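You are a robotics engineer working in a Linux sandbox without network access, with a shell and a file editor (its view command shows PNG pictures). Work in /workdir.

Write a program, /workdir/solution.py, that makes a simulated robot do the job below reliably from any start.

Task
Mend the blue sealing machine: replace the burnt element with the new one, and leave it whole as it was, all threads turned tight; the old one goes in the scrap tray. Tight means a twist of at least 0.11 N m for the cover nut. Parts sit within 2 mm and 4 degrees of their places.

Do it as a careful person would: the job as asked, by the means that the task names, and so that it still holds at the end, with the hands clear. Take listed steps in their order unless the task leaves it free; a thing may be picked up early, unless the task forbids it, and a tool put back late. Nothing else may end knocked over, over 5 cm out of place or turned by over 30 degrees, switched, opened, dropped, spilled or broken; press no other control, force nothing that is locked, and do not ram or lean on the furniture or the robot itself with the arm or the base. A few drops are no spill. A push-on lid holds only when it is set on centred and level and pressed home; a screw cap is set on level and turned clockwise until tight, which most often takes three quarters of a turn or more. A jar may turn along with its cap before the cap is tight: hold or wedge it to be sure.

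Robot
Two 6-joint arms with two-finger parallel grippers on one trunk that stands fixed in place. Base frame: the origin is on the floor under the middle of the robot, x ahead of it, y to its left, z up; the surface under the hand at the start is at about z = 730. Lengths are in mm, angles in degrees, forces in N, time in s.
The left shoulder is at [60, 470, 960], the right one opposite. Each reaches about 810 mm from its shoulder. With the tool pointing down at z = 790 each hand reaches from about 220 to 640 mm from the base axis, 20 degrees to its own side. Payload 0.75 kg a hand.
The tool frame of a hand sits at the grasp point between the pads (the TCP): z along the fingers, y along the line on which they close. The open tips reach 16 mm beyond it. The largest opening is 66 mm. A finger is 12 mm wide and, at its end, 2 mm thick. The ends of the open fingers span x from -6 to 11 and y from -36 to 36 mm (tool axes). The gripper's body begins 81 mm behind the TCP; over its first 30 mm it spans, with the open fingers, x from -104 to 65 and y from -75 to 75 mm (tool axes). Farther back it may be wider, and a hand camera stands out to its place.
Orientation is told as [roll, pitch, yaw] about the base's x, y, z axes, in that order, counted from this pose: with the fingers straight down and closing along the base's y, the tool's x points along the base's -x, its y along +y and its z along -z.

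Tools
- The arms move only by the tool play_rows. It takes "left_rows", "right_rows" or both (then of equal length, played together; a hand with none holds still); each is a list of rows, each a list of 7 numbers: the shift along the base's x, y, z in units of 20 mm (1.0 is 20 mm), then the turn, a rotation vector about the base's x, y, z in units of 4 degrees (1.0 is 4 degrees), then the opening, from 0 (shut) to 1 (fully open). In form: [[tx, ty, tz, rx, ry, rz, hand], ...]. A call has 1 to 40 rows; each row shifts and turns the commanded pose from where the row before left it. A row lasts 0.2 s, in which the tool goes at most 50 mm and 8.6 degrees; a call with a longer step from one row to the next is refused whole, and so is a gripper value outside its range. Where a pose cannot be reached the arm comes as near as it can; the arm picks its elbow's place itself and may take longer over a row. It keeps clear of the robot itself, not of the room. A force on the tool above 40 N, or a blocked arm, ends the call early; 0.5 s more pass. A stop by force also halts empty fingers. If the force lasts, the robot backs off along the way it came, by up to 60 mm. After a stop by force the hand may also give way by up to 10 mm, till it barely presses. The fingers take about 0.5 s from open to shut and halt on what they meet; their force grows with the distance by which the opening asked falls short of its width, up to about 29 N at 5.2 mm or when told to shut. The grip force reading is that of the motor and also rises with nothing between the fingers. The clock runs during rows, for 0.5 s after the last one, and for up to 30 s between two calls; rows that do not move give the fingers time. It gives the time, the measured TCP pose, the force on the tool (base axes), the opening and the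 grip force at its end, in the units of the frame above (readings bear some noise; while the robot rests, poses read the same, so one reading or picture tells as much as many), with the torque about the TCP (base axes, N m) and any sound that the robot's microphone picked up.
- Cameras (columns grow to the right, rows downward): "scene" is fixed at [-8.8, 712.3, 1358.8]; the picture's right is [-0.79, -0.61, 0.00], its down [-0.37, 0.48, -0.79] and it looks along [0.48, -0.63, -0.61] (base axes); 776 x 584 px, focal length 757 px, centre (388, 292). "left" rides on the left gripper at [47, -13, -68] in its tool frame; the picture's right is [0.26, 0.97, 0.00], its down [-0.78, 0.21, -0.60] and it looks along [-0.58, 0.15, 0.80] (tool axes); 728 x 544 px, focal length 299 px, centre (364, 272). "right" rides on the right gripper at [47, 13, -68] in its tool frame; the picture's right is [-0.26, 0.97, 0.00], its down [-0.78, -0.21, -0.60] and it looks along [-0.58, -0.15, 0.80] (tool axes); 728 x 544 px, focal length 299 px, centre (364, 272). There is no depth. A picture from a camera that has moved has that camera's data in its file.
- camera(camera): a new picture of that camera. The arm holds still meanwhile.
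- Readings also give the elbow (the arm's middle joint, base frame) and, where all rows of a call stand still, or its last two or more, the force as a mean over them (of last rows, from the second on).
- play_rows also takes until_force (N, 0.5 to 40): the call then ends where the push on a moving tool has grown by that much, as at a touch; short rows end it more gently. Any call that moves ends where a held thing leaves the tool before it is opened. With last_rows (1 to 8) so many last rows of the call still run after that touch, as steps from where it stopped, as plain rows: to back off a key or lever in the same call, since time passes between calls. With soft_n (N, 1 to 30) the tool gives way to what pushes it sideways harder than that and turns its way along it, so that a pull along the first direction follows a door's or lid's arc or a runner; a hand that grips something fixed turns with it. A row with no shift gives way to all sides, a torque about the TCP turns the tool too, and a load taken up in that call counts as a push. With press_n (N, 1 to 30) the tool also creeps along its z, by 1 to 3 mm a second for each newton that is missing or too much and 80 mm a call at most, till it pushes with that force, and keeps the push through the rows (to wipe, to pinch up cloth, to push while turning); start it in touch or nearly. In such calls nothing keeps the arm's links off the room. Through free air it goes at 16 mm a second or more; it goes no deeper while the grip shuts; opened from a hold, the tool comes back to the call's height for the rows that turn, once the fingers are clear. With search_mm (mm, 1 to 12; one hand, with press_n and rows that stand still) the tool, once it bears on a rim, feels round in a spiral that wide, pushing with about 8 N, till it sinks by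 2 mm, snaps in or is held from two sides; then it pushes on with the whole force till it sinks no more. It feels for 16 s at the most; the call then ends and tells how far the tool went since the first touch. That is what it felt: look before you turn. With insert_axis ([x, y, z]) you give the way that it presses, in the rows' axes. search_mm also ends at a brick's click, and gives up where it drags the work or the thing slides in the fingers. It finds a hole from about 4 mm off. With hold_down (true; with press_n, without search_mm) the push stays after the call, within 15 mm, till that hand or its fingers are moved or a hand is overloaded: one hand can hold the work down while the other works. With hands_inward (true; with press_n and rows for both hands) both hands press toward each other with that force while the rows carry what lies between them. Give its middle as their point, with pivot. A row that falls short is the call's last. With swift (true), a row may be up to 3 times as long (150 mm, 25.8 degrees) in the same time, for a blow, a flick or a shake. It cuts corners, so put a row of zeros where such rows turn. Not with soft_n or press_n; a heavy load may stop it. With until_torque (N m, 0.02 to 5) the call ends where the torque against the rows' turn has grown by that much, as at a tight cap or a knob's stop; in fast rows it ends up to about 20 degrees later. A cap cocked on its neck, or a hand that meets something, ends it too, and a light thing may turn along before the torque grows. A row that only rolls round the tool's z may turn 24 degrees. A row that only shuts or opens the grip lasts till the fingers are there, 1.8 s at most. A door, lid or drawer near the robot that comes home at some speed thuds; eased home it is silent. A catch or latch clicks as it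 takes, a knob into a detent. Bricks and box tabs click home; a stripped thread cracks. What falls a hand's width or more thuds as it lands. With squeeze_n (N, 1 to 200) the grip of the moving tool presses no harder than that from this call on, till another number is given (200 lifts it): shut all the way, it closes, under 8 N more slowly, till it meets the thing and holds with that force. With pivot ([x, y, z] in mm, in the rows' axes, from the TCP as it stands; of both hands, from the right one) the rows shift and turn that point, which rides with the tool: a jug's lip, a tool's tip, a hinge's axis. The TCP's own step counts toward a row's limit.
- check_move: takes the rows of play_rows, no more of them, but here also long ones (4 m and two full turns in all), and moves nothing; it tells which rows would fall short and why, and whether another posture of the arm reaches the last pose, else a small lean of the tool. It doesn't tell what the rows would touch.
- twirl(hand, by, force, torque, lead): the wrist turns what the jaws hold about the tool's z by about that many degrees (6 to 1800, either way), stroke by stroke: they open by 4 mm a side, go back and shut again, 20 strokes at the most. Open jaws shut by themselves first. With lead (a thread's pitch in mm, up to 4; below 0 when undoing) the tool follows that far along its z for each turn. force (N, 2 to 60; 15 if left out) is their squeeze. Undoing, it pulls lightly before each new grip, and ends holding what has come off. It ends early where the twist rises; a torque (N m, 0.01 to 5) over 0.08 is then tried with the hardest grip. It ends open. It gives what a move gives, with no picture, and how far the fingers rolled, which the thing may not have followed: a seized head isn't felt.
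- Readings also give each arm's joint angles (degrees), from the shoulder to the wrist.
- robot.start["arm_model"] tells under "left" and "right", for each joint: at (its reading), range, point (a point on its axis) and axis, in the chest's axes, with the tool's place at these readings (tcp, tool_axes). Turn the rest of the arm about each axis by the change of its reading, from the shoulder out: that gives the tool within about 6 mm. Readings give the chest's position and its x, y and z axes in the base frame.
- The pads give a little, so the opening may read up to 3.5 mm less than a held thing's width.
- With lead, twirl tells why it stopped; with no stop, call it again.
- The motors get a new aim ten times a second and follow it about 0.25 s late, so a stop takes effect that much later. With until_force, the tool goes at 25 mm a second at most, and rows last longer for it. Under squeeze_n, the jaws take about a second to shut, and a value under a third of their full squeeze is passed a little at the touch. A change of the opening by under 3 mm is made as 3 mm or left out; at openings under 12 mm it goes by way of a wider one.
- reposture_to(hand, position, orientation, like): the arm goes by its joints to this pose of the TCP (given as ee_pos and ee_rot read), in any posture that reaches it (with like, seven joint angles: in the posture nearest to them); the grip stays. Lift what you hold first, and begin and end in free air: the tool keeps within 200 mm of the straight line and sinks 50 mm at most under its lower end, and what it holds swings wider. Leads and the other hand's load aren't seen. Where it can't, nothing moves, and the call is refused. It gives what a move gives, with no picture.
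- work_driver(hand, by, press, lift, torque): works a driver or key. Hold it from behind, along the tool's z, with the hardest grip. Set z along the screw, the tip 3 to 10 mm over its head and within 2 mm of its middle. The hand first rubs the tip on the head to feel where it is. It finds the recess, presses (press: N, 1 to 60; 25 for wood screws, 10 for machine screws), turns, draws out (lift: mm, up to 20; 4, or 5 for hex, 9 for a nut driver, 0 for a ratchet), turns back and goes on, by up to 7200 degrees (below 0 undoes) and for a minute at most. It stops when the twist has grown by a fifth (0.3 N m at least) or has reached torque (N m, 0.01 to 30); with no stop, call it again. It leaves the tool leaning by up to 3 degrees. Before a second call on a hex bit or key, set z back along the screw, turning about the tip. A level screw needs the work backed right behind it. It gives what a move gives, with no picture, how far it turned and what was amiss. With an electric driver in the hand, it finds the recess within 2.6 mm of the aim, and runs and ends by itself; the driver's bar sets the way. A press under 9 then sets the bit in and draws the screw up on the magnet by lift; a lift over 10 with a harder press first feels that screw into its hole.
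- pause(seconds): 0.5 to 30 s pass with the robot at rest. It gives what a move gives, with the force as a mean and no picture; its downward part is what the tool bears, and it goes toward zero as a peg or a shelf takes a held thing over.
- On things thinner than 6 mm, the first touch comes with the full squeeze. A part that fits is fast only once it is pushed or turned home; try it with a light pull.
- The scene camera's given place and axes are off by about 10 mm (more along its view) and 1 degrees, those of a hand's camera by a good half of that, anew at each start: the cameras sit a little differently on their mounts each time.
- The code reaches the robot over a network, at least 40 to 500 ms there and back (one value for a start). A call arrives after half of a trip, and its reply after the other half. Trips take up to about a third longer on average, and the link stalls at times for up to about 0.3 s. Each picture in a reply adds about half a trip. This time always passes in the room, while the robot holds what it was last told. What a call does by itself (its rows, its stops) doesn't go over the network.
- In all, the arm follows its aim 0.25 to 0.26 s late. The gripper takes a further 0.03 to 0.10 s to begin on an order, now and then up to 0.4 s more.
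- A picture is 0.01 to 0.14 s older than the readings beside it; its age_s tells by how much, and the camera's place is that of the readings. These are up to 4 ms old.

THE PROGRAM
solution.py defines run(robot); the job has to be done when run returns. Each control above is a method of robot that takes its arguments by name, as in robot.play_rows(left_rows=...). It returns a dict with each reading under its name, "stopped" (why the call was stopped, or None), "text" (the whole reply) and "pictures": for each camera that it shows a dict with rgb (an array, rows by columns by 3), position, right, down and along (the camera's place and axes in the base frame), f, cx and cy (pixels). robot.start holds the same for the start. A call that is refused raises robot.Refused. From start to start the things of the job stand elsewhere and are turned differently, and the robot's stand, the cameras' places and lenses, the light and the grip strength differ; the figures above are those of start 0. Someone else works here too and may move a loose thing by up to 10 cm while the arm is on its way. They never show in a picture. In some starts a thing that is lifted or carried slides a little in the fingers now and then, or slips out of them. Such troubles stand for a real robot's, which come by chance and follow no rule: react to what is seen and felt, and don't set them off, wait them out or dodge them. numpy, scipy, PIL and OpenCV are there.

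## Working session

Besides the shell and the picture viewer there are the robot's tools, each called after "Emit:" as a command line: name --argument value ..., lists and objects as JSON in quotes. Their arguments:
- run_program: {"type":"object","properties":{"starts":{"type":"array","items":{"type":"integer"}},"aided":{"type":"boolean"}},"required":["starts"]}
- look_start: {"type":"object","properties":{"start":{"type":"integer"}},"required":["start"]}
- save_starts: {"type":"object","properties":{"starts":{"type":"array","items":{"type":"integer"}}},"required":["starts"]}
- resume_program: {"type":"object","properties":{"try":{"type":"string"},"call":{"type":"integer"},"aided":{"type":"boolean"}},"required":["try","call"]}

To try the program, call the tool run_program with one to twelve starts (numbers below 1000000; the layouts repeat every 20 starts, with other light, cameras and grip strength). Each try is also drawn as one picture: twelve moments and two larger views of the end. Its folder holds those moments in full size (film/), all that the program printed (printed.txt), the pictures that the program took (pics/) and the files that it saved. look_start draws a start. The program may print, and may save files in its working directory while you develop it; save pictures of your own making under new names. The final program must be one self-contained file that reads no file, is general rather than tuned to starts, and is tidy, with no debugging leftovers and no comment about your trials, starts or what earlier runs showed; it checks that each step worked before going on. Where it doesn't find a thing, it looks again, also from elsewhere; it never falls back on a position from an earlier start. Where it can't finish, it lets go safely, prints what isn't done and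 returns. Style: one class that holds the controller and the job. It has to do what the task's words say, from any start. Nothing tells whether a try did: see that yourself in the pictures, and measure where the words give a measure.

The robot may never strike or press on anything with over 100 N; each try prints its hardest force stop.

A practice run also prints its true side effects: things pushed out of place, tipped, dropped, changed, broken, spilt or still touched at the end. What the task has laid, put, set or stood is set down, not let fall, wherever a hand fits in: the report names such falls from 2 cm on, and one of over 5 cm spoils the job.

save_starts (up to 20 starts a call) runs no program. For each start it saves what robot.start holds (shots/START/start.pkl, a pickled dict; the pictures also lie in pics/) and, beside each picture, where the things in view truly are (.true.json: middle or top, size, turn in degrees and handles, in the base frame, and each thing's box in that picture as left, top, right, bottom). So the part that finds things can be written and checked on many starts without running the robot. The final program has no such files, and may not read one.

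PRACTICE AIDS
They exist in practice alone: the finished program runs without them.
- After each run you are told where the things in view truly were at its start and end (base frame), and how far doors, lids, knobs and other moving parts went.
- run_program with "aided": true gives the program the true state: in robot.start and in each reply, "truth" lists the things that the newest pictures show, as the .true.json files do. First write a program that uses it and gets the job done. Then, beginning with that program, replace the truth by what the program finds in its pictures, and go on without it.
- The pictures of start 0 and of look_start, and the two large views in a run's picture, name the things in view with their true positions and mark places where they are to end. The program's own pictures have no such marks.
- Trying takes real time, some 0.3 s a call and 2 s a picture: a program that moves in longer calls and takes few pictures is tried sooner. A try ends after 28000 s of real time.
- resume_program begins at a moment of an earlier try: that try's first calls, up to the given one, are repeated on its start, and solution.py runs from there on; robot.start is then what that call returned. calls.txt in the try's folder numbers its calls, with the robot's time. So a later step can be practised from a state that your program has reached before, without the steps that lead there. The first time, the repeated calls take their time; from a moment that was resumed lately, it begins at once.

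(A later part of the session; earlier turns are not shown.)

```bash
cd /workdir; grep -nE "checkpoint|MISHAP" runs/073_start430/log.txt | cut -c1-200; awk '/checkpoint tighten_nut1/{f=1} f' runs/073_start430/log.txt | head -150 | cut -c1-250 | sed -E 's/ t=[0-9.]+//; s/ +/ /g'
```

```text
20:== checkpoint calibrate_arm 19 52.1
27:== checkpoint locate_tray 23 62.4
38:== checkpoint survey_newelement 27 75.9
173:== checkpoint park_nut1 151 323.2
287:== checkpoint park_nut2 254 537.1
306:== MISHAP park ('cover',) RuntimeError('a move was stopped in row 4 (right hand): the held thing left the tool; the commanded pose is now the measured one') move <- travel <- put <- park <- wrappe
308:== checkpoint mishap1 271 579.3
331:== MISHAP park ('cover',) RuntimeError('a move was stopped in row 7 (right hand): the held thing left the tool; the commanded pose is now the measured one') move <- travel <- put <- park <- wrappe
333:== checkpoint mishap2 290 620.1
364:== checkpoint park_cover 318 681.1
394:== checkpoint park_cap1 345 733.4
422:== checkpoint park_cap2 370 783.9
455:== checkpoint scrap_oldelement 401 855.4
485:== checkpoint fit_newelement 431 930.9
514:== checkpoint fit_cap1 457 978.0
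543:== checkpoint fit_cap2 483 1028.7
572:== checkpoint fit_cover 512 1103.5
750:== checkpoint tighten_nut1 674 1453.9
863:== MISHAP tighten ('nut 2',) RuntimeError('the sealer was not found') locate <- see_nut <- see_nut <- stroke <- tighten <- wrapped
865:== checkpoint mishap3 781 1691.4
899:== MISHAP tighten ('nut 2',) RuntimeError('the sealer was not found') locate <- go_to_nut <- tighten <- wrapped
901:== checkpoint mishap4 811 1788.1
941:== MISHAP tighten ('nut 2',) RuntimeError('the sealer was not found') locate <- go_to_nut <- tighten <- wrapped
943:== checkpoint mishap5 845 1900.7
977:== MISHAP tighten ('nut 2',) RuntimeError('the sealer was not found') locate <- go_to_nut <- tighten <- wrapped
979:== checkpoint mishap6 875 1997.5
1019:== MISHAP tighten ('nut 2',) RuntimeError('the sealer was not found') locate <- go_to_nut <- tighten <- wrapped
1021:== checkpoint mishap7 909 2110.8
1061:== MISHAP tighten ('nut 2',) RuntimeError('the sealer was not found') locate <- go_to_nut <- tighten <- wrapped
1063:== checkpoint mishap8 943 2230.9
== checkpoint tighten_nut1 674 1453.9
 . [675] p=[-144.24 91.24 149.41] yaw=-0.0 tilt=[0.81 0.56] F=[5.3, 9.2, -0.8] M=[0.0, 0.04, 0.09] w=65.7 g=0.1 lag=[ 0.16 -0.52 1.6 0.91 -0.66 0.15] sag=[-0.02 -0.26 0.64 0.5 -0.52 -0.01] q=[60 24 89 1 67 59]
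look 142 [676] board:0.87/199[ 0.41 -0.1 -0.23] sealer:0.87/152[ 0.25 -0.62 -0.02] cover:0.82/50[ 0.11 -0.01 0.01] nut 2:0.89/47[0.86 0.33 0.01]
 . [677] p=[-156.38 90.27 52.29] yaw=-0.3 tilt=[0.31 0.28] F=[0.7, 0.9, 2.8] M=[-0.13, 0.05, 0.16] w=31.7 g=0.2 lag=[-0.23 1.35 1.21 0.95 -0.92 -0.36] sag=[-0.02 -0.26 1.05 0.5 -0.52 -0.01] q=[61 33 95 1 52 60]
look 143 [678] board:0.78/192[ 0.25 0.42 -0.21] sealer:0.72/120[-1.71 0.27 -0.08] cover:0.14/29[ 0.03 -0.86 0.08] nut 2:0.89/72[-0.59 0.04 0.03]
 . [679] p=[-158.94 87.95 34.03] yaw=-0.1 tilt=[-0.01 -0.32] F=[0.2, 1.6, 2.9] M=[-0.08, 0.01, -0.07] w=31.7 g=0.2 lag=[-0.55 1.42 0.94 1.16 -0.62 -1.15] sag=[-0.02 0.5 1.05 0.5 -0.6 -0.01] q=[61 35 96 2 50 60]
 . [680] p=[-157.55 86.18 32.92] yaw=0.1 tilt=[-0.2 -0.44] F=[-2.5, -3.1, 1.3] M=[-0.02, 0.06, -0.07] w=31.7 g=0.0 lag=[-0.49 1.38 0.18 1.21 -0.35 -1.06] sag=[-0.13 0.57 1.05 0.71 -0.6 -0.53] q=[61 35 96 2 50 59]
 . [681] p=[-155.99 89.09 35.09] yaw=-0.1 tilt=[-0.1 -0.14] F=[-2.8, -3.7, -2.9] M=[0.05, -0.05, 0.11] w=31.7 g=0.1 lag=[-0.09 0.44 0.1 1.18 -0.35 -0.37] sag=[-0.13 0.57 0.73 0.76 -0.6 -0.53] q=[61 35 96 2 50 59]
look 144 [682] board:0.85/115[-0.07 0.34 -0.22] sealer:0.76/43[-1.47 -0.39 -0.25] cover:0.32/5[ 0. -0.85 0.09] nut 2:0.90/73[-0.07 -0.31 0.08]
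 . [683] p=[-154.57 89.16 22.53] yaw=-0.1 tilt=[ 0.25 -0.13] F=[-3.7, -8.6, 2.9] M=[0.09, 0.0, 0.06] w=31.7 g=0.1 lag=[-0.01 1.46 0.14 1.1 -0.65 -0.65] sag=[-0.13 0.57 0.65 0.76 -0.6 -0.53] q=[61 37 96 1 49 60]
 . [684] p=[-154.78 90.15 22.03] yaw=0.1 tilt=[0.25 0.16] F=[0.4, 1.0, 1.4] M=[-0.13, 0.04, -0.01] w=31.7 g=0.1 lag=[ 0.05 1.44 0.64 1.4 -0.38 -1.12] sag=[-0.13 0.61 0.65 0.76 -0.6 -0.53] q=[61 37 96 2 48 59]
 . [685] p=[-156.84 88.12 21.97] yaw=-0.1 tilt=[-0.33 -0.45] F=[-2.7, -4.6, 1.3] M=[0.06, -0.11, 0.03] w=31.7 g=0.0 lag=[ 0.1 1.1 0.69 1.3 -0.93 -0.72] sag=[-0.13 0.61 0.65 0.95 -0.6 -0.53] q=[61 37 96 2 49 59]
look 145 [686] board:0.87/79[ 0.49 0.08 -0.03] sealer:0.02/4[-0. -0.29 0.05] cover:0.00/1[ 0. -0.05 0.01] nut 2:0.91/75[-0.31 -0.15 0.01]
 . [687] p=[-156.92 88.93 21.28] yaw=-0.2 tilt=[-0.04 0.02] F=[0.6, 1.1, 2.2] M=[-0.07, 0.09, 0.05] w=20.9 g=24.8 lag=[ 0.05 1.1 0.69 1.28 -0.71 -0.86] sag=[-0.13 0.61 0.65 0.95 -0.61 -0.53] q=[61 37 96 2 49 59]
 . [688] p=[-156.99 88.8 34.56] yaw=-0.1 tilt=[-0.01 -0.1 ] F=[0.2, -1.5, -4.5] M=[0.12, 0.05, 0.04] w=20.9 g=25.0 lag=[-0.01 -0.2 0.28 1.34 -0.44 -0.83] sag=[-0.13 0.61 0.65 0.95 -0.61 -0.53] q=[61 35 96 2 51 59]
 . [689] p=[ 29.2 -36.03 104.64] yaw=0.5 tilt=[0.22 1.22] F=[1.4, 1.3, 2.4] M=[-0.09, 0.01, -0.11] w=20.9 g=24.7 lag=[-0.48 1.17 0.83 0.4 0.09 -0.46] sag=[-0.13 0.61 0.65 0.95 -0.61 -0.53] q=[33 33 83 3 64 31]
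look 146 [690] board:0.99/271[0.61 0.05 0.16] sealer:0.99/271[-0.28 0.29 -0.01] cover:1.00/134[0.14 0.3 0.06] nut 2:0.55/59[ 0.28 -0.04 -0.58]
 . [691] p=[ 28.69 -40.1 94.28] yaw=0.5 tilt=[-0.18 0.44] F=[0.4, 0.4, 2.8] M=[0.0, 0.16, 0.02] w=20.9 g=24.9 lag=[-0.53 1.02 0.85 -0.09 0.08 0.41] sag=[-0.13 0.61 0.65 0.85 -0.23 -0.53] q=[33 34 84 2 64 30]
 . [692] p=[ 29.78 -43.16 94.14] yaw=-0.1 tilt=[ 0.04 -0.42] F=[9.2, 5.7, -2.8] M=[0.01, 0.13, 0.09] w=20.9 g=24.7 lag=[-0.54 -0.33 0.93 0.38 0.03 0.04] sag=[-0.13 0.61 0.65 0.36 -0.23 -0.21] q=[33 34 83 2 64 32]
 . [693] p=[ 29.76 -42.18 90.43] yaw=-0.1 tilt=[ 0.03 -0.12] F=[-0.6, 0.3, 3.6] M=[-0.1, 0.1, -0.07] w=20.9 g=24.9 lag=[-0.54 1.08 1.16 0.59 -0.51 -0.65] sag=[-0.13 0.52 0.65 0.36 -0.23 -0.21] q=[33 35 84 2 63 31]
 . [694] p=[ 28.85 -41.89 88.42] yaw=-0.1 tilt=[-0.07 0.08] F=[1.8, 2.4, 3.0] M=[-0.13, 0.05, -0.11] w=20.9 g=25.0 lag=[-0.54 1.05 1.05 0.51 -0.35 -0.74] sag=[-0.13 0.52 0.65 0.36 -0.23 -0.21] q=[33 35 84 2 63 31]
 . [695] p=[ 29.03 -41.99 86.44] yaw=0.4 tilt=[0.11 0.27] F=[-3.2, -1.6, 5.3] M=[0.11, -0.07, -0.04] w=20.9 g=25.0 lag=[-0.26 1.34 0.95 0.02 -0.29 -0.21] sag=[-0.13 0.52 0.65 0.36 -0.23 -0.21] q=[33 35 84 2 62 31]
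 . [696] p=[ 28.93 -41.89 86.44] yaw=0.4 tilt=[0.11 0.27] F=[-0.7, -0.6, 0.0] M=[0.09, -0.05, 0.04] w=20.9 g=25.4 lag=[-0.14 0.52 0.64 0.36 -0.23 -0.22] sag=[-0.13 0.52 0.65 0.36 -0.23 -0.21] q=[33 35 84 2 62 31]
 . [697] p=[ 28.93 -41.89 86.54] yaw=0.4 tilt=[0.11 0.27] F=[0.0, 0.0, -0.6] M=[0.02, 0.07, 0.0] w=29.9 g=0.1 lag=[-0.14 0.53 0.64 0.36 -0.24 -0.22] sag=[-0.13 0.52 0.65 0.36 -0.23 -0.21] q=[33 35 84 2 62 31]
 . [698] p=[ 29.03 -41.79 86.54] yaw=-0.0 tilt=[0.12 0.28] F=[-2.8, -2.5, -0.1] M=[0.08, 0.01, 0.07] w=29.9 g=0.1 lag=[-0.14 0.52 0.67 0.35 -0.24 -0.1 ] sag=[-0.13 0.52 0.65 0.36 -0.23 -0.21] q=[33 35 84 2 62 31]
look 147 [699] board:0.96/261[ 0.48 0.07 -0.01] sealer:0.96/261[0.06 0.16 0.06] cover:1.00/106[-0.02 -0.11 -0.06] nut 2:0.89/75[-0.1 -0.52]
 rise 5.48 [] []
 . [700] p=[ 29.38 -42.61 88.53] yaw=-162.8 tilt=[-2.39 -0.88] F=[-8.0, -4.7, 0.7] M=[0.11, -0.06, -0.15] w=29.9 g=0.1 lag=[ 0.04 -0.8 3.48 0.1 -4.25 -0.5 ] sag=[-0.13 0.52 0.65 0.36 -0.23 -0.21] q=[ 33 36 81 2 66 -166
 . [701] p=[ 28.27 -42.95 80.67] yaw=-161.5 tilt=[-0.61 -0.6 ] F=[10.4, 6.1, -3.5] M=[0.0, 0.11, -0.11] w=29.9 g=0.2 lag=[ 0.16 -2.07 4.34 0.31 -4.67 -0.42] sag=[-0.13 0.52 0.65 0.36 -0.23 -0.21] q=[ 33 36 84 2 62 -167]
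 . [702] p=[ 26.68 -42.29 87.02] yaw=-162.0 tilt=[-0.01 0.15] F=[10.2, 4.8, -3.2] M=[-0.12, 0.06, 0.13] w=29.9 g=0.0 lag=[ 0.19 -2.03 4.15 0.45 -4.46 0.06] sag=[-0.13 -1.22 3.79 0.36 -4.35 -0.21] q=[ 33 34 85 2 62 -167]
 . [703] p=[ 25.78 -42.59 87.52] yaw=-162.2 tilt=[-0.04 0.25] F=[6.8, 3.9, -0.9] M=[-0.09, 0.06, -0.09] w=21.2 g=6.9 lag=[ 0.2 -1.8 3.85 0.33 -4.35 -0.07] sag=[-0.13 -1.22 3.79 0.36 -4.35 -0.21] q=[ 33 34 85 2 62 -167]
 . [704] p=[ 26.27 -43.16 87.36] yaw=-161.9 tilt=[0.24 0.03] F=[1.4, 3.0, 3.1] M=[0.16, -0.01, -0.01] w=21.2 g=6.4 lag=[-0.63 -0.64 3.97 -0.13 -4.38 -0.14] sag=[-0.13 -1.22 3.79 0.36 -4.35 -0.21] q=[ 33 34 85 2 62 -167]
 . [705] p=[ 25.74 -43.91 86. ] yaw=-135.1 tilt=[ 1.21 -0.45] F=[-5.7, -2.3, 0.0] M=[0.11, -0.16, 0.13] w=21.3 g=6.8 lag=[-0.97 -0.31 3.04 0.93 -3.23 -0.27] sag=[-0.13 -1.22 3.79 0.36 -4.35 -0.21] q=[ 34 34 86 1 60 167]
 . [706] p=[ 25.75 -43.85 85.84] yaw=-135.2 tilt=[ 1.5 -0.85] F=[3.2, 3.0, -0.1] M=[0.03, -0.04, -0.08] w=21.3 g=6.4 lag=[-0.34 -1.24 3.77 0.95 -4.31 -0.81] sag=[-0.13 -1.22 3.79 0.36 -4.35 -0.21] q=[ 34 34 86 0 60 168]
 . [707] p=[ 26.14 -43.64 85.86] yaw=-135.1 tilt=[ 1.71 -0.78] F=[2.0, 0.6, -0.3] M=[-0.03, 0.11, -0.01] w=30.2 g=0.1 lag=[-0.36 -1.19 3.68 1.01 -4.05 -0.76] sag=[-0.13 -1.22 3.79 0.36 -4.35 -0.21] q=[ 34 34 86 0 60 168]
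 . [708] p=[ 23.82 -41.12 83.33] yaw=1.7 tilt=[3.36 1.16] F=[4.9, 4.1, -1.7] M=[0.0, 0.03, -0.09] w=30.2 g=0.0 lag=[-0.47 -0.02 0.91 0.21 -0.09 -0.44] sag=[-0.13 -1.22 3.79 0.36 -4.35 -0.21] q=[34 32 89 1 56 31]
look 148 [709] board:0.95/255[ 0.56 -0.03 -0.08] sealer:0.95/255[-0.21 -0.04 0.1 ] cover:0.97/105[-0.01 0.02 -0.06] nut 2:0.89/77[-0.16 -0.91]
 rise 4.56 [] []
 . [710] p=[ 25.11 -41.24 94.52] yaw=2.0 tilt=[3.98 1.58] F=[3.8, 2.5, -3.8] M=[0.07, -0.04, -0.1] w=30.2 g=0.0 lag=[-0.44 -0.35 0.72 0.37 -0.12 -0.14] sag=[-0.13 -1.22 3.79 0.36 -4.35 -0.21] q=[34 31 89 1 57 31]
 . [711] p=[ 28.04 -45.26 103.53] yaw=-161.4 tilt=[2.29 0.44] F=[-5.7, -3.6, 0.6] M=[0.07, 0.02, -0.09] w=30.2 g=0.0 lag=[ 0.15 -0.64 3.31 0.37 -4.36 -0.39] sag=[-0.13 -1.2 1.27 0.36 -0.44 -0.21] q=[ 33 31 87 1 61 -167]
 . [712] p=[ 28.27 -39.26 98.59] yaw=-161.0 tilt=[-0.26 0.12] F=[-8.9, -6.6, 0.2] M=[0.05, -0.04, -0.03] w=30.2 g=0.0 lag=[ 0.02 -0.76 3.52 0.44 -4.44 -0.17] sag=[-0.13 -1.2 1.27 0.36 -0.44 -0.21] q=[ 33 34 83 2 64 -168
 . [713] p=[ 28.55 -40.13 97.84] yaw=-161.5 tilt=[ 0.03 -0.07] F=[9.5, 7.2, -2.6] M=[0.02, 0.09, 0.1] w=30.2 g=0.1 lag=[-0.45 -2. 4.16 0.29 -4.41 -0. ] sag=[-0.13 -1.2 2.97 0.36 -4.12 -0.21] q=[ 33 34 84 2 64 -167]
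 . [714] p=[ 26.66 -40.23 99.8 ] yaw=-161.5 tilt=[-0.25 0.14] F=[8.1, 5.1, -3.6] M=[0.02, -0.12, -0.08] w=30.2 g=0.1 lag=[-0.58 -2.29 4.52 0.42 -4.51 -0.25] sag=[-0.13 -1.2 3.61 0.36 -4.12 -0.21] q=[ 33 33 84 2 64 -167]
 . [715] p=[ 27.43 -43.04 101.34] yaw=-161.5 tilt=[0. 0.02] F=[8.5, 6.1, -2.3] M=[0.02, 0.08, 0.01] w=30.2 g=0.0 lag=[-0.47 -2.2 4.52 0.19 -4.6 0.3 ] sag=[-0.16 -1.44 3.97 0.36 -4.19 -0.21] q=[ 33 33 84 2 64 -167]
 . [716] p=[ 27.3 -44.1 89.12] yaw=-161.9 tilt=[ 0.43 -0. ] F=[1.7, 1.4, 2.8] M=[-0.02, 0.14, 0.02] w=30.2 g=0.1 lag=[-0.04 -0.48 3.98 0.46 -4.2 0.08] sag=[-0.16 -1.44 3.97 0.36 -4.28 -0.21] q=[ 33 34 85 1 62 -167]
 . [717] p=[ 24.67 -44.54 82.81] yaw=-161.8 tilt=[-0.7 -0.4] F=[-8.4, -5.8, 0.7] M=[0.02, -0.13, -0.06] w=30.2 g=0.1 lag=[ 0.05 -0.85 3.52 0.65 -4.33 -0.52] sag=[-0.16 -1.33 3.97 0.36 -4.28 -0.21] q=[ 33 35 85 2 62 -167]
 . [718] p=[ 25.67 -44.13 83.44] yaw=-161.6 tilt=[-0.33 -0.27] F=[0.5, -0.4, -5.4] M=[0.13, -0.04, -0.04] w=30.2 g=0.2 lag=[ 0.12 -2.04 3.15 0.35 -4.24 -0.11] sag=[-0.16 -1.33 3.97 0.36 -4.28 -0.21] q=[ 33 34 85 2 62 -167
 . [719] p=[ 26.81 -42.43 87.05] yaw=-161.7 tilt=[-0.04 0.14] F=[0.9, -0.5, -4.5] M=[-0.02, 0.0, 0.1] w=30.2 g=0.1 lag=[ 0.18 -2. 3.02 0.53 -4.07 0.44] sag=[-0.16 -1.33 3.7 0.36 -4.28 -0.21] q=[ 33 34 85 2 62 -167]
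 . [720] p=[ 26.93 -42.44 88.24] yaw=-162.0 tilt=[-0.13 0.11] F=[-1.9, -2.8, 0.5] M=[-0.02, -0.1, 0.03] w=21.1 g=6.8 lag=[ 0.2 -1.95 3.2 0.5 -4.39 0.16] sag=[-0.16 -1.33 3.57 0.36 -4.28 -0.18] q=[ 33 34 85 2 62 -167]
 . [721] p=[ 27.32 -42.53 87.97] yaw=-161.9 tilt=[0.09 0.08] F=[3.3, 3.1, 4.7] M=[-0.02, 0.2, -0.08] w=21.1 g=7.1 lag=[-0.65 -0.75 3.74 -0.36 -4.26 -0.18] sag=[-0.16 -1.33 3.57 0.36 -4.28 -0.18] q=[ 33 34 85 2 62 -167]
 . [722] p=[ 26.8 -43.18 86.09] yaw=-135.1 tilt=[ 0.94 -0.57] F=[-4.7, -2.1, -0.2] M=[0.19, -0.13, 0.11] w=21.1 g=6.9 lag=[-1.03 -0.59 3.01 0.79 -3.34 -0.4 ] sag=[-0.16 -1.33 3.57 0.36 -4.28 -0.18] q=[ 34 34 86 1 61 167]
 . [723] p=[ 26.9 -43.17 86.1 ] yaw=-135.0 tilt=[ 1.02 -0.64] F=[3.1, 1.7, 0.4] M=[-0.02, 0.23, 0.06] w=21.2 g=6.8 lag=[-0.19 -1.33 3.57 0.48 -4.26 -0.17] sag=[-0.16 -1.33 3.57 0.36 -4.28 -0.18] q=[ 34 34 86 0 61 167]
 . [724] p=[ 28.09 -43.14 85.85] yaw=-134.9 tilt=[ 1.44 -0.76] F=[3.8, 2.1, -2.0] M=[-0.03, 0.13, 0.07] w=30.2 g=0.0 lag=[-0.26 -1.36 3.57 0.87 -3.94 -0.33] sag=[-0.16 -1.33 3.57 0.36 -4.28 -0.18] q=[ 34 34 86 0 61 168]
 . [725] p=[ 26.97 -40.7 83.55] yaw=1.0 tilt=[3.33 1.03] F=[9.1, 5.7, -3.3] M=[-0.06, 0.1, -0.08] w=30.2 g=0.0 lag=[-0.38 -0.25 0.95 0.37 0.05 -0.65] sag=[-0.16 -1.33 3.57 0.36 -4.28 -0.18] q=[34 33 88 1 57 32]
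look 149 [726] board:0.94/246[ 0.69 -0.04 -0.04] sealer:0.94/246[-0.44 -0.05 0.17] cover:0.99/105[ 0.34 -0.02 -0.22] nut 2:0.85/76[-0.26 -0.68]
 rise 3.89 [] []
 . [727] p=[ 28.82 -38.74 97.9 ] yaw=1.5 tilt=[4.42 1.97] F=[8.6, 7.0, -2.7] M=[-0.07, 0.0, -0.05] w=30.2 g=0.2 lag=[-0.39 -0.14 0.68 0.17 0.31 0.09] sag=[-0.16 -1.33 3.57 0.36 -4.28 -0.18] q=[34 31 88 1 57 31]
 . [728] p=[ 31.44 -42.75 105.4 ] yaw=-161.7 tilt=[2.52 0.5 ] F=[-4.6, -3.3, 0.9] M=[0.16, -0.06, -0.12] w=30.2 g=0.1 lag=[ 0.1 -0.77 3.54 0.37 -4.23 -0.37] sag=[-0.16 -0.99 1.23 0.36 -0.01 -0.18] q=[ 33 32 86 1 62 -166]
 . [729] p=[ 26.9 -40.2 98.06] yaw=-161.4 tilt=[-0.35 0.21] F=[-9.7, -6.2, 0.6] M=[0.02, -0.13, -0.11] w=30.2 g=0.0 lag=[-0.41 -0.6 3.27 0.27 -4.14 -0.1 ] sag=[-0.16 -0.99 1.23 0.36 -0.01 -0.18] q=[ 33 33 84 2 64 -167
 . [730] p=[ 28.19 -41.68 98.01] yaw=-161.8 tilt=[ 0.01 -0.18] F=[6.6, 5.1, -3.0] M=[0.02, 0.09, 0.05] w=30.2 g=0.0 lag=[-0.46 -1.89 3.95 0.35 -4.28 0.1 ] sag=[-0.16 -0.99 2.72 0.36 -3.82 -0.18] q=[ 33 33 84 2 64 -167]
 . [731] p=[ 27.4 -41.78 88.42] yaw=-161.8 tilt=[0.03 0.06] F=[1.5, 1.3, 3.4] M=[-0.07, 0.07, -0.05] w=30.2 g=0.1 lag=[-0.48 -0.55 4.12 0.63 -4.43 -0.66] sag=[-0.16 -1.04 3.4 0.36 -3.96 -0.18] q=[ 33 34 85 2 62 -167]
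 . [732] p=[ 26.68 -41.96 87.33] yaw=-161.5 tilt=[0.03 0.05] F=[1.3, 1.9, 2.3] M=[-0.1, 0.04, -0.04] w=30.2 g=0.1 lag=[-0.53 -0.5 4.03 0.3 -4.34 -0.4 ] sag=[-0.16 -1.04 3.57 0.36 -4.11 -0.18] q=[ 33 34 85 2 62 -167]
 . [733] p=[ 26.25 -42.97 85.03] yaw=-161.3 tilt=[-0.07 0.01] F=[-1.5, 0.5, 2.5] M=[0.0, -0.16, -0.05] w=21.4 g=6.9 lag=[-0.45 -0.63 3.76 0.28 -4.05 -0.1 ] sag=[-0.16 -1.04 3.57 0.36 -4.11 -0.18] q=[ 33 34 85 2 62 -167]
 . [734] p=[ 26.35 -43.03 85.06] yaw=-161.0 tilt=[ 0.12 -0.23] F=[-1.3, 1.6, 3.6] M=[0.08, 0.1, -0.03] w=21.4 g=7.7 lag=[-0.78 -0.49 3.82 -0.2 -4.36 -0.17] sag=[-0.16 -1.04 3.57 0.36 -4.11 -0.18] q=[ 33 34 85 1 62 -167]
 . [735] p=[ 25.81 -44.62 82.46] yaw=-134.3 tilt=[ 0.77 -0.78] F=[-5.2, -1.6, 1.1] M=[0.12, -0.03, 0.09] w=21.2 g=6.5 lag=[-0.98 -0.38 3.03 0.73 -3.44 -0.11] sag=[-0.16 -1.04 3.57 0.36 -4.11 -0.18] q=[ 34 34 86 0 61 166]
 . [736] p=[ 25.82 -44.47 82.49] yaw=-134.2 tilt=[ 0.99 -1.12] F=[-1.9, -2.0, 0.0] M=[0.18, 0.01, -0.03] w=21.2 g=7.2 lag=[-0.34 -1.06 3.59 0.83 -4.13 -0.5 ] sag=[-0.16 -1.04 3.57 0.36 -4.11 -0.18] q=[ 34 34 86 0 61 167]
 . [737] p=[ 26.4 -45.06 82.62] yaw=-134.2 tilt=[ 1.21 -1.18] F=[0.1, -0.3, 0.4] M=[-0.08, 0.08, 0.06] w=30.2 g=0.0 lag=[-0.31 -0.99 3.49 1.03 -3.95 -0.57] sag=[-0.16 -1.04 3.57 0.36 -4.11 -0.18] q=[ 34 34 86 0 61 167]
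 . [738] p=[ 26.63 -44.36 84.72] yaw=-134.2 tilt=[ 1.28 -1.11] F=[2.4, 1.8, -4.0] M=[0.0, 0.03, 0.07] w=30.2 g=0.0 lag=[-0.36 -1.98 3.18 1.02 -3.53 -0.64] sag=[-0.16 -1.04 3.57 0.36 -4.11 -0.18] q=[ 34 34 86 0 61 167]
 . [739] p=[ 27.48 -40.16 89.03] yaw=2.0 tilt=[3.53 1.26] F=[8.4, 6.5, -2.4] M=[-0.1, 0.03, -0.07] w=30.2 g=0.0 lag=[-0.4 -0.29 0.97 0.16 0.1 0.16] sag=[-0.16 -1.13 3.57 0.57 -3.85 -0.18] q=[34 32 88 1 57 30]
look 150 [740] board:0.95/263[ 0.54 -0.05 0.12] sealer:0.95/263[-0.06 0.14 0.06] cover:1.00/119[ 0.08 0.03 -0. ] nut 2:0.88/75[-0.28 -0.73]
 rise 3.15 [] []
 . [741] p=[ 29.22 -45.15 96.65] yaw=-161.8 tilt=[ 1.73 -0.13] F=[-4.6, -3.4, 0.8] M=[0.07, -0.1, -0.09] w=30.2 g=0.2 lag=[ 0.16 -0.75 3.5 0.25 -4.28 -0.24] sag=[-0.16 -1.13 3.57 0.57 -3.85 -0.18] q=[ 33 33 86 1 62 -166]
 . [742] p=[ 27.57 -40. 99.07] yaw=-161.7 tilt=[-0.22 0.3 ] F=[-8.7, -5.8, -0.3] M=[0.0, -0.07, -0.09] w=30.2 g=0.0 lag=[ 0.04 -0.6 3.34 0.24 -4.29 -0.19] sag=[-0.16 -1.13 3.57 0.57 -3.85 -0.18] q=[ 33 34 84 2 64 -167
 . [743] p=[ 28.65 -40.49 98.92] yaw=-161.7 tilt=[0.13 0.22] F=[9.3, 5.5, -3.6] M=[0.01, 0.1, 0.07] w=30.2 g=0.0 lag=[-0.24 -1.88 3.97 0.02 -4.24 0.45] sag=[-0.16 -1.13 3.57 0.57 -3.97 -0.18] q=[ 33 34 84 2 64 -167]
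 . [744] p=[ 27.64 -41.37 99.02] yaw=-161.7 tilt=[0.07 0.1 ] F=[8.2, 5.7, -2.8] M=[0.06, -0.06, 0.06] w=30.2 g=0.0 lag=[-0.3 -2. 4.15 -0.02 -4.04 0.65] sag=[-0.16 -1.13 3.57 0.47 -3.97 -0.17] q=[ 33 33 84 2 64 -167]
 . [745] p=[ 27.36 -43.14 88.66] yaw=-161.9 tilt=[ 0.19 -0.25] F=[1.5, 1.4, 3.8] M=[-0.06, 0.07, 0.07] w=30.2 g=0.1 lag=[-0.33 -0.53 4.13 0.34 -4.4 0.51] sag=[-0.16 -1.15 3.6 0.43 -3.97 0.03] q=[ 33 34 85 1 62 -167]
 . [746] p=[ 26.15 -43.15 85.1 ] yaw=-162.0 tilt=[-0.32 -0.32] F=[-5.3, -4.7, 1.4] M=[-0.03, -0.09, -0.03] w=30.2 g=0.0 lag=[-0.34 -0.79 3.87 0.59 -4.58 -0.3 ] sag=[-0.16 -1.15 3.6 0.43 -4.08 0.03] q=[ 33 35 85 2 62 -16
 . [747] p=[ 27.87 -41.67 86.64] yaw=-162.1 tilt=[0.16 0.16] F=[7.8, 5.5, -3.0] M=[-0.05, -0.05, -0.06] w=30.2 g=0.0 lag=[-0.33 -1.94 3.95 0.53 -4.31 -0.39] sag=[-0.16 -1.15 3.6 0.43 -4.26 0.03] q=[ 33 34 85 2 62 -167]
 . [748] p=[ 28.43 -42.49 86.57] yaw=-161.8 tilt=[0.37 0.43] F=[1.3, 1.5, 0.0] M=[0.15, -0.12, 0.03] w=21.4 g=6.5 lag=[-0.17 -1.76 3.61 0.39 -3.82 0.15] sag=[-0.16 -1.15 3.6 0.43 -4.26 0.03] q=[ 33 34 85 2 62 -167]
 . [749] p=[ 28.93 -42.27 85.99] yaw=-161.7 tilt=[0.59 0.41] F=[2.7, 5.0, 4.3] M=[0.03, 0.19, -0.12] w=21.6 g=6.3 lag=[-0.74 -0.65 3.83 -0.41 -4.26 0.01] sag=[-0.16 -1.15 3.6 0.43 -4.26 0.03] q=[ 33 34 85 2 61 -167]
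 [750] stopped in row 14 (right hand): the arm was blocked (hand on something outside); the commanded pose is now the measured one
 . [750] p=[ 36.6 -59.86 83.56] yaw=-21.5 tilt=[ 4.23 -2.64] F=[4.1, 1.6, 1.9] M=[-0.7, 0.29, 0.4] w=16.9 g=8.3 lag=[0. 0.68 0.5 0. 0. 0. ] sag=[-0.16 -1.15 3.6 0.43 -4.26 0.03] q=[33 33 88 -4 58 55]
 . [751] p=[ 35.27 -57.92 83.03] yaw=-20.7 tilt=[ 6. -0.68] F=[7.7, 5.8, 2.3] M=[-0.55, 0.64, 0.82] w=17.2 g=9.2 lag=[-0.13 0.21 0.9 -0.25 -0.36 0.96] sag=[-0.16 -1.15 3.6 0.43 -4.26 0.03] q=[33 32 90 -3 55 54]
 . [752] p=[ 34.58 -56.63 84.62] yaw=-22.1 tilt=[ 6.03 -0.17] F=[2.2, 1.0, 1.0] M=[-0.02, 0.1, 0.01] w=29.7 g=0.1 lag=[-0.13 0.53 0.69 -0.77 -0.15 -0.23] sag=[-0.16 -1.15 3.6 0.43 -4.26 0.03] q=[33 32 90 -2 54 55]
 . [753] p=[ 32.28 -56.98 103.49] yaw=-22.7 tilt=[5.92 0.23] F=[-0.3, 0.2, -4.9] M=[0.05, -0.07, -0.04] w=29.7 g=0.1 lag=[-0.1 -0.26 -0.02 -0.76 0.19 -0.48] sag=[-0.16 -1.15 3.6 0.43 -4.26 0.03] q=[33 29 90 -2 57 55]
 . [754] p=[ 32.29 -56.56 104.94] yaw=1.3 tilt=[5.61 0.78] F=[1.9, 1.3, -2.2] M=[-0.08, 0.08, -0.1] w=29.7 g=0.1 lag=[ 0.13 -0.15 0.12 -1.54 -0.03 0.06] sag=[-0.16 -1.11 0.53 -0.31 -0.13 0.03] q=[32 29 90 -1 57 30]
look 151 [755] board:0.06/262[-0.46 -0.03 -0.06] sealer:0.06/262[-4.77 3.28 -0.58] cover:0.05/107[-0.21 0.05 -0.06] nut 2:0.16/68[ 0.1 -0.3]
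 . [756] p=[ 33.48 -54.78 148.19] yaw=1.3 tilt=[5.42 1.05] F=[-0.7, 0.0, -4.6] M=[0.02, -0.09, -0.04] w=29.7 g=0.1 lag=[ 0.05 -0.76 0.63 -1.4 -0.36 -0.35] sag=[-0.16 -1.11 0.53 -0.31 -0.13 0.03] q=[32 26 87 0 63 30]
 . [757] p=[ 13.62 -1.55 148.77] yaw=-0.8 tilt=[0.47 0.34] F=[-5.4, -5.8, -1.3] M=[0.01, -0.03, 0.11] w=65.7 g=0.1 lag=[ 0.52 0.8 0.27 -1.02 -0.1 -0.1 ] sag=[-0.16 -1.11 0.53 -0.95 -0.13 0.03] q=[38 31 78 2 72 37]
look 152 [758] board:0.04/412[0.07 0.1 0.05] sealer:0.04/412[ 5.94 0.16 -0.11] cover:0.02/120[-0.09 0.15 -0.03]
spot 153 [758] sealer in board of 2 0.22 [59.28 -0.83 0. ] yaw -51.8 tilt 0.0
 . [759] p=[ 12.5 0.25 219.69] yaw=-0.6 tilt=[0.21 0.27] F=[0.4, -1.2, -4.8] M=[0.02, -0.1, 0.0] w=65.7 g=0.1 lag=[ 0.71 -0.72 0.29 -1.11 0.15 -0.85] sag=[ 0.1 -0.05 0.53 -0.95 -0.13 0.03] q=[38 28 69 2 84 37]
spot 154 [760] sealer in board of 2 0.19 [60.86 -2.34 -0. ] yaw -53.2 tilt 0.0
 . [761] p=[ -1.47 8.98 229.58] yaw=110.1 tilt=[-0.83 -1.43] F=[-6.4, -7.0, -2.7] M=[0.1, -0.06, -0.07] w=65.7 g=0.1 lag=[ 0.66 -1.93 4.49 -0.93 -4.25 -0.87] sag=[ 0.29 -0.05 0.53 -0.95 -0.13 -0.23] q=[ 40 28 67 1 88 -72]
spot 155 [762] sealer in board of 2 0.22 [ 81.89 -21.14 -0. ] yaw -46.3 tilt 0.0
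 . [764] p=[ -3.6 -8.14 216.18] yaw=-110.2 tilt=[ 3.14 -0.92] F=[2.9, 0.9, -2.2] M=[0.13, -0.03, 0.12] w=65.7 g=0.0 lag=[-1. -0.87 2.01 1.83 -0.97 -2.05] sag=[ 0.29 -1.08 3.94 -0.95 -3.93 -0.25] q=[ 40 23 78 -1 79 149]
spot 156 [765] sealer in board of 2 0.21 [ 38.83 -128.09 -0. ] yaw 33.1 tilt 0.0
 . [766] p=[-155.99 36. 225.73] yaw=-1.3 tilt=[-1.26 2.45] F=[5.4, 8.0, -0.1] M=[0.09, -0.08, -0.11] w=65.7 g=0.2 lag=[ 0.85 -0.11 1.26 -0.71 -0.06 -1.15] sag=[-0.58 -1.08 2.56 1.38 -1.29 -1.43] q=[56 9 96 4 75 55]
spot 157 [767] sealer in board of 2 0.23 [59.57 -1.24 -0. ] yaw -50.9 tilt 0.0
 . [768] p=[-60.2 160.28 222.1 ] yaw=1.2 tilt=[-0.17 0.44] F=[-10.6, -13.7, -4.1] M=[0.1, -0.01, -0.09] w=65.7 g=0.1 lag=[ 0.18 0.41 0.68 -1.11 0.26 -1.06] sag=[ 0.43 -0.96 1.81 -0.26 -0.38 -1.43] q=[56 47 34 2 99 53]
spot 158 [769] sealer in board of 2 0.18 [62.92 -1.35 0. ] yaw -54.1 tilt 0.0
 . [770] p=[-102.57 -328.1 227.08] yaw=1.2 tilt=[-0.25 0.83] F=[4.4, 1.5, 1.5] M=[-0.03, 0.1, -0.06] w=65.7 g=0.1 lag=[ 0.42 0.41 1.91 -1.94 -1.77 -0.16] sag=[ 0.43 -0.44 1.23 -0.66 -0.06 -1.43] q=[ -6 -12 121 3 72 -9]
spot 159 [771] sealer in board of 2 0.00 False
 . [772] p=[-75.57 59.09 219.44] yaw=0.2 tilt=[1.35 0.15] F=[-5.2, -8.0, -1.9] M=[0.03, 0.02, 0.1] w=65.7 g=0.1 lag=[ 0.7 0.64 0.73 -0.98 -0.31 -0.1 ] sag=[ 0.43 -0.44 1.36 -1.49 -1.45 -0.78] q=[51 23 78 1 80 49]
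spot 160 [773] sealer in board of 2 0.20 [185.39 -58.65 0. ] yaw 23.0 tilt 0.0
 . [774] p=[ -98.81 -128.16 224.99] yaw=0.6 tilt=[0.48 0.89] F=[6.2, 5.3, 0.5] M=[0.03, -0.09, -0.1] w=65.7 g=0.1 lag=[ 0.41 -0.14 1.84 -1.53 -0.61 -0.05] sag=[ 0.43 -0.21 1.28 -1.43 -0.63 -0.72] q=[ 32 -4 113 2 71 29]
spot 161 [775] sealer in board of 2 0.09 [ -2.97 -162.56 0. ] yaw 8.3 tilt 0.0
 . [776] p=[-126.7 202.06 214.73] yaw=-0.6 tilt=[ 0.61 -0.49] F=[-7.7, -17.7, -4.9] M=[0.11, -0.03, 0.12] w=65.7 g=0.1 lag=[ 0.62 -0.06 1.45 -0.76 -0.14 -0.58] sag=[ 0.43 -0.21 1.29 -1.43 -0.63 -0.67] q=[64 48 34 1 99 63]
spot 162 [777] sealer in board of 2 0.14 [57.82 12.2 0. ] yaw -57.1 tilt 0.0
 . [778] p=[ 42.12 70.75 215.52] yaw=-0.2 tilt=[-0.46 -0.51] F=[-14.3, -11.8, -3.6] M=[0.0, -0.11, -0.12] w=65.7 g=0.1 lag=[-0.06 -0.48 2.39 -0.68 -0.96 -1.4 ] sag=[ 0.43 -0.21 1.29 -1.21 -0.46 -0.67] q=[ 42 49 33 2 100 40]
spot 163 [779] sealer in board of 2 0.20 [58.47 0.97 -0. ] yaw -50.7 tilt 0.0
 . [780] p=[ 77.92 -148.42 214.53] yaw=0.3 tilt=[-0.79 0.39] F=[12.5, 4.7, 0.9] M=[-0.06, 0.06, -0.14] w=65.7 g=0.1 lag=[-0.06 -0.99 1.87 -1.32 -0.73 -0.96] sag=[ 0.36 -0.21 1.84 -1.13 -0.64 -0.78] q=[19 26 73 2 83 16]
spot 164 [781] sealer in board of 2 0.16 [28.63 34.83 0. ] yaw 26.7 tilt 0.0
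== MISHAP tighten ('nut 2',) RuntimeError('the sealer was not found') locate <- see_nut <- see_nut <- stroke <- tighten <- wrapped
 truth 
== checkpoint mishap3 781 1691.4
 . [782] p=[ 77.13 -147.81 214.69] yaw=0.3 tilt=[-0.99 0.58] F=[0.0, 0.5, 0.2] M=[-0.05, -0.05, 0.03] w=65.7 g=0.1 lag=[ 0.36 -0.18 1.83 -1.38 -0.79 -0.75] sag=[ 0.36 -0.21 1.84 -1.13 -0.64 -0.78] q=[19 26 73 3 83 16]
 . [783] p=[ 77.02 -147.81 214.5 ] yaw=0.3 tilt=[-0.99 0.58] F=[4.2, 1.6, 1.9] M=[-0.1, 0.05, 0.02] w=65.7 g=0.2 lag=[ 0.36 -0.17 1.77 -1.38 -0.74 -0.75] sag=[ 0.36 -0.21 1.84 -1.13 -0.64 -0.78] q=[19 26 73 3 83 16]
 . [784] p=[ 7.05 -4.17 142.82] yaw=0.4 tilt=[-0.34 -0.2 ] F=[-7.4, -6.0, -0.1] M=[0.0, 0.12, 0.08] w=65.7 g=0.1 lag=[ 0.77 0.96 0.15 -1.43 -0.35 0.23] sag=[ 0.36 -0.21 1.84 -1.13 -0.64 -0.78] q=[38 31 79 2 72 36]
look 165 [785] board:0.05/384[0.09 0.05 0.07] sealer:0.05/384[ 3.39 -1.53 0.05] cover:0.01/109[ 0.16 -0.04 0.02]
spot 166 [785] sealer in board of 2 0.18 [59.53 -0.8 -0. ] yaw -51.6 tilt 0.0
 . [786] p=[ 11.7 0.19 218.22] yaw=-0.1 tilt=[ 0.41 -0.03] F=[0.2, -1.6, -4.7] M=[0.08, -0.07, 0.11] w=65.7 g=0.2 lag=[ 0.76 -0.48 0.03 -1.16 0.21 0.04] sag=[ 0.36 0.11 0.7 -1.13 -0.64 -0.39] q=[38 28 70 1 84 37]
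spot 167 [787] sealer in board of 2 0.18 [59.36 -0.56 -0. ] yaw -51.3 tilt 0.0
 . [788] p=[ -3.97 9.61 227.88] yaw=109.7 tilt=[-1.56 -1.47] F=[-8.2, -6.8, -3.5] M=[0.08, -0.05, -0.1] w=65.7 g=0.0 lag=[ 0.66 -1.84 4.46 -0.88 -4.43 -1.05] sag=[ 0.36 0.11 0.58 -1.13 -0.11 -0.39] q=[ 40 28 67 2 88 -71]
spot 168 [789] sealer in board of 2 0.63 [ 68.34 -15.4 -0. ] yaw -62.8 tilt 0.0
 . [790] p=[ 79.69 -15.25 138.26] yaw=0.4 tilt=[1.5 1.01] F=[-11.4, -6.4, -0.3] M=[0.03, 0.04, 0.03] w=65.7 g=0.0 lag=[ 0.07 0.63 0.27 -1.45 -0.3 -0.02] sag=[ 0.36 -0.99 3.91 -1.13 -4.11 -0.43] q=[33 41 63 2 76 30]
look 169 [791] board:0.06/131[-0.38 -0.09 -0.01] sealer:0.06/131[-0.82 6.24 0.35] cover:0.07/15[0. 0.05 0. ]
spot 170 [791] sealer in board of 2 0.12 [ 79.64 -33.76 -0. ] yaw -47.9 tilt 0.0
 . [792] p=[ 0.26 -9.38 221.79] yaw=-110.4 tilt=[ 1.55 -1.88] F=[11.2, 7.8, 0.3] M=[0.0, -0.08, 0.11] w=65.7 g=0.1 lag=[-0.24 -1.17 2.09 1.52 -0.88 -1.63] sag=[ 0.36 -0.22 0.82 -1.13 -0.62 -0.43] q=[ 39 25 74 -1 82 148]
spot 171 [793] sealer in board of 2 0.22 [ 40.43 -127.55 -0. ] yaw 34.3 tilt 0.0
 . [794] p=[-158.84 41.64 222.8 ] yaw=-0.6 tilt=[-1.29 2.24] F=[5.5, 8.6, 1.0] M=[-0.07, -0.01, -0.12] w=65.7 g=0.1 lag=[ 0.76 -0.16 1.2 -0.92 0.13 -0.98] sag=[ 0.18 -0.32 1.54 1.07 -0.62 -1.01] q=[57 10 95 4 74 55]
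spot 172 [795] sealer in board of 2 0.26 [63.66 -6.22 -0. ] yaw -55.2 tilt 0.0
 . [796] p=[-60.72 160.08 219.18] yaw=0.8 tilt=[-0.25 -0.15] F=[-11.8, -15.2, -4.1] M=[0.12, -0.02, -0.07] w=65.7 g=0.0 lag=[-0.04 0.2 0.91 -1.03 0.09 -1.18] sag=[ 0.34 -0.32 1.54 -0.47 -0.19 -1.01] q=[ 56 48 34 2 100 53]
spot 173 [797] sealer in board of 2 0.19 [47.69 17.82 -0. ] yaw -62.7 tilt 0.0
 . [798] p=[-103.29 -328.29 225.89] yaw=1.1 tilt=[-0.25 0.83] F=[4.9, -0.1, -0.3] M=[0.05, -0.05, 0.03] w=65.7 g=0.1 lag=[ 0.26 0.2 1.75 -1.84 -1.65 0.08] sag=[ 0.34 -0.32 1.46 -0.58 -0.19 -1.01] q=[ -6 -12 122 3 72 -9]
spot 174 [799] sealer in board of 2 0.28 [ -69.71 -157.48 -0. ] yaw 27.8 tilt 0.0
 . [800] p=[-75.12 57.16 219.31] yaw=-0.2 tilt=[1.74 0.85] F=[-6.5, -9.3, -2.2] M=[0.11, -0.02, 0.11] w=65.7 g=0.2 lag=[ 0.75 1.21 -0.69 -1.04 1.09 0.05] sag=[ 0.34 -0.32 1.46 -1.39 -1.33 -0.54] q=[51 22 79 1 79 49]
spot 175 [801] sealer in board of 2 0.17 [-145.8 -63.09 0. ] yaw 28.1 tilt 0.0
 . [802] p=[ -96.85 -126.84 228.07] yaw=0.3 tilt=[0.3 0.3] F=[6.3, 4.6, 0.4] M=[0.03, -0.09, -0.06] w=65.7 g=0.0 lag=[ 0.19 -0.09 1.65 -1.14 -0.37 -0.51] sag=[ 0.34 0.36 -0.14 -1.39 0.77 -0.54] q=[ 32 -3 111 2 73 30]
spot 176 [803] sealer in board of 2 0.08 [ -2.55 -163.27 0. ] yaw 9.0 tilt 0.0
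 . [804] p=[-128.43 200.54 209.67] yaw=-0.6 tilt=[ 0.22 -0.99] F=[-6.8, -17.2, -3.7] M=[0.14, 0.0, 0.09] w=65.7 g=0.1 lag=[ 0.5 0.77 -0.22 -0.77 0.69 -0.58] sag=[ 0.34 0.36 1.1 -1.39 -0.05 -0.54] q=[64 48 35 1 99 63]
spot 177 [805] sealer in board of 2 0.13 [119.73 -49.41 0. ] yaw 4.2 tilt 0.0
 . [806] p=[ 44.51 70.31 215.9 ] yaw=-0.5 tilt=[-0.57 -0.3 ] F=[-2.2, -0.1, 0.4] M=[-0.05, 0.07, -0.12] w=65.7 g=0.0 lag=[ 0.14 -0.63 2.45 -0.92 -0.79 -1.35] sag=[ 0.34 0.36 0.33 -1.22 0.37 -0.54] q=[ 42 50 31 2 101 41]
spot 178 [807] sealer in board of 2 0.75 [ 68.06 -13.86 -0. ] yaw -62.3 tilt 0.0
 . [808] p=[ 76.71 -16.87 135.02] yaw=0.8 tilt=[-0.86 -0.47] F=[6.9, 5.9, -2.2] M=[0.01, -0.08, -0.09] w=65.7 g=0.0 lag=[ 0. -0.98 1.15 -1.31 -0.11 -0.71] sag=[ 0.34 0.22 1.9 -1.22 -0.47 -0.73] q=[33 42 60 2 80 30]
look 179 [809] board:0.07/124[-0.63 -0.09 -0.05] sealer:0.07/124[-3.04 6.12 0.07] cover:0.07/15[-0. 0.1 0.01]
spot 180 [809] sealer in board of 2 0.13 [ 79.68 -33.06 -0. ] yaw -48.1 tilt 0.0
 . [810] p=[ 77.52 -149.89 218.77] yaw=0.6 tilt=[-0.68 0.08] F=[12.0, 4.4, 0.4] M=[-0.08, -0.05, -0.09] w=65.7 g=0.1 lag=[ 0.02 -0.99 1.62 -1.36 -0.5 -0.66] sag=[ 0.34 -0.13 1.7 -1.22 -0.43 -0.73] q=[19 26 73 2 83 16]
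spot 181 [811] sealer in board of 2 0.12 [175.94 -62.71 0. ] yaw 2.8 tilt 0.0
== MISHAP tighten ('nut 2',) RuntimeError('the sealer was not found') locate <- go_to_nut <- tighten <- wrapped
```

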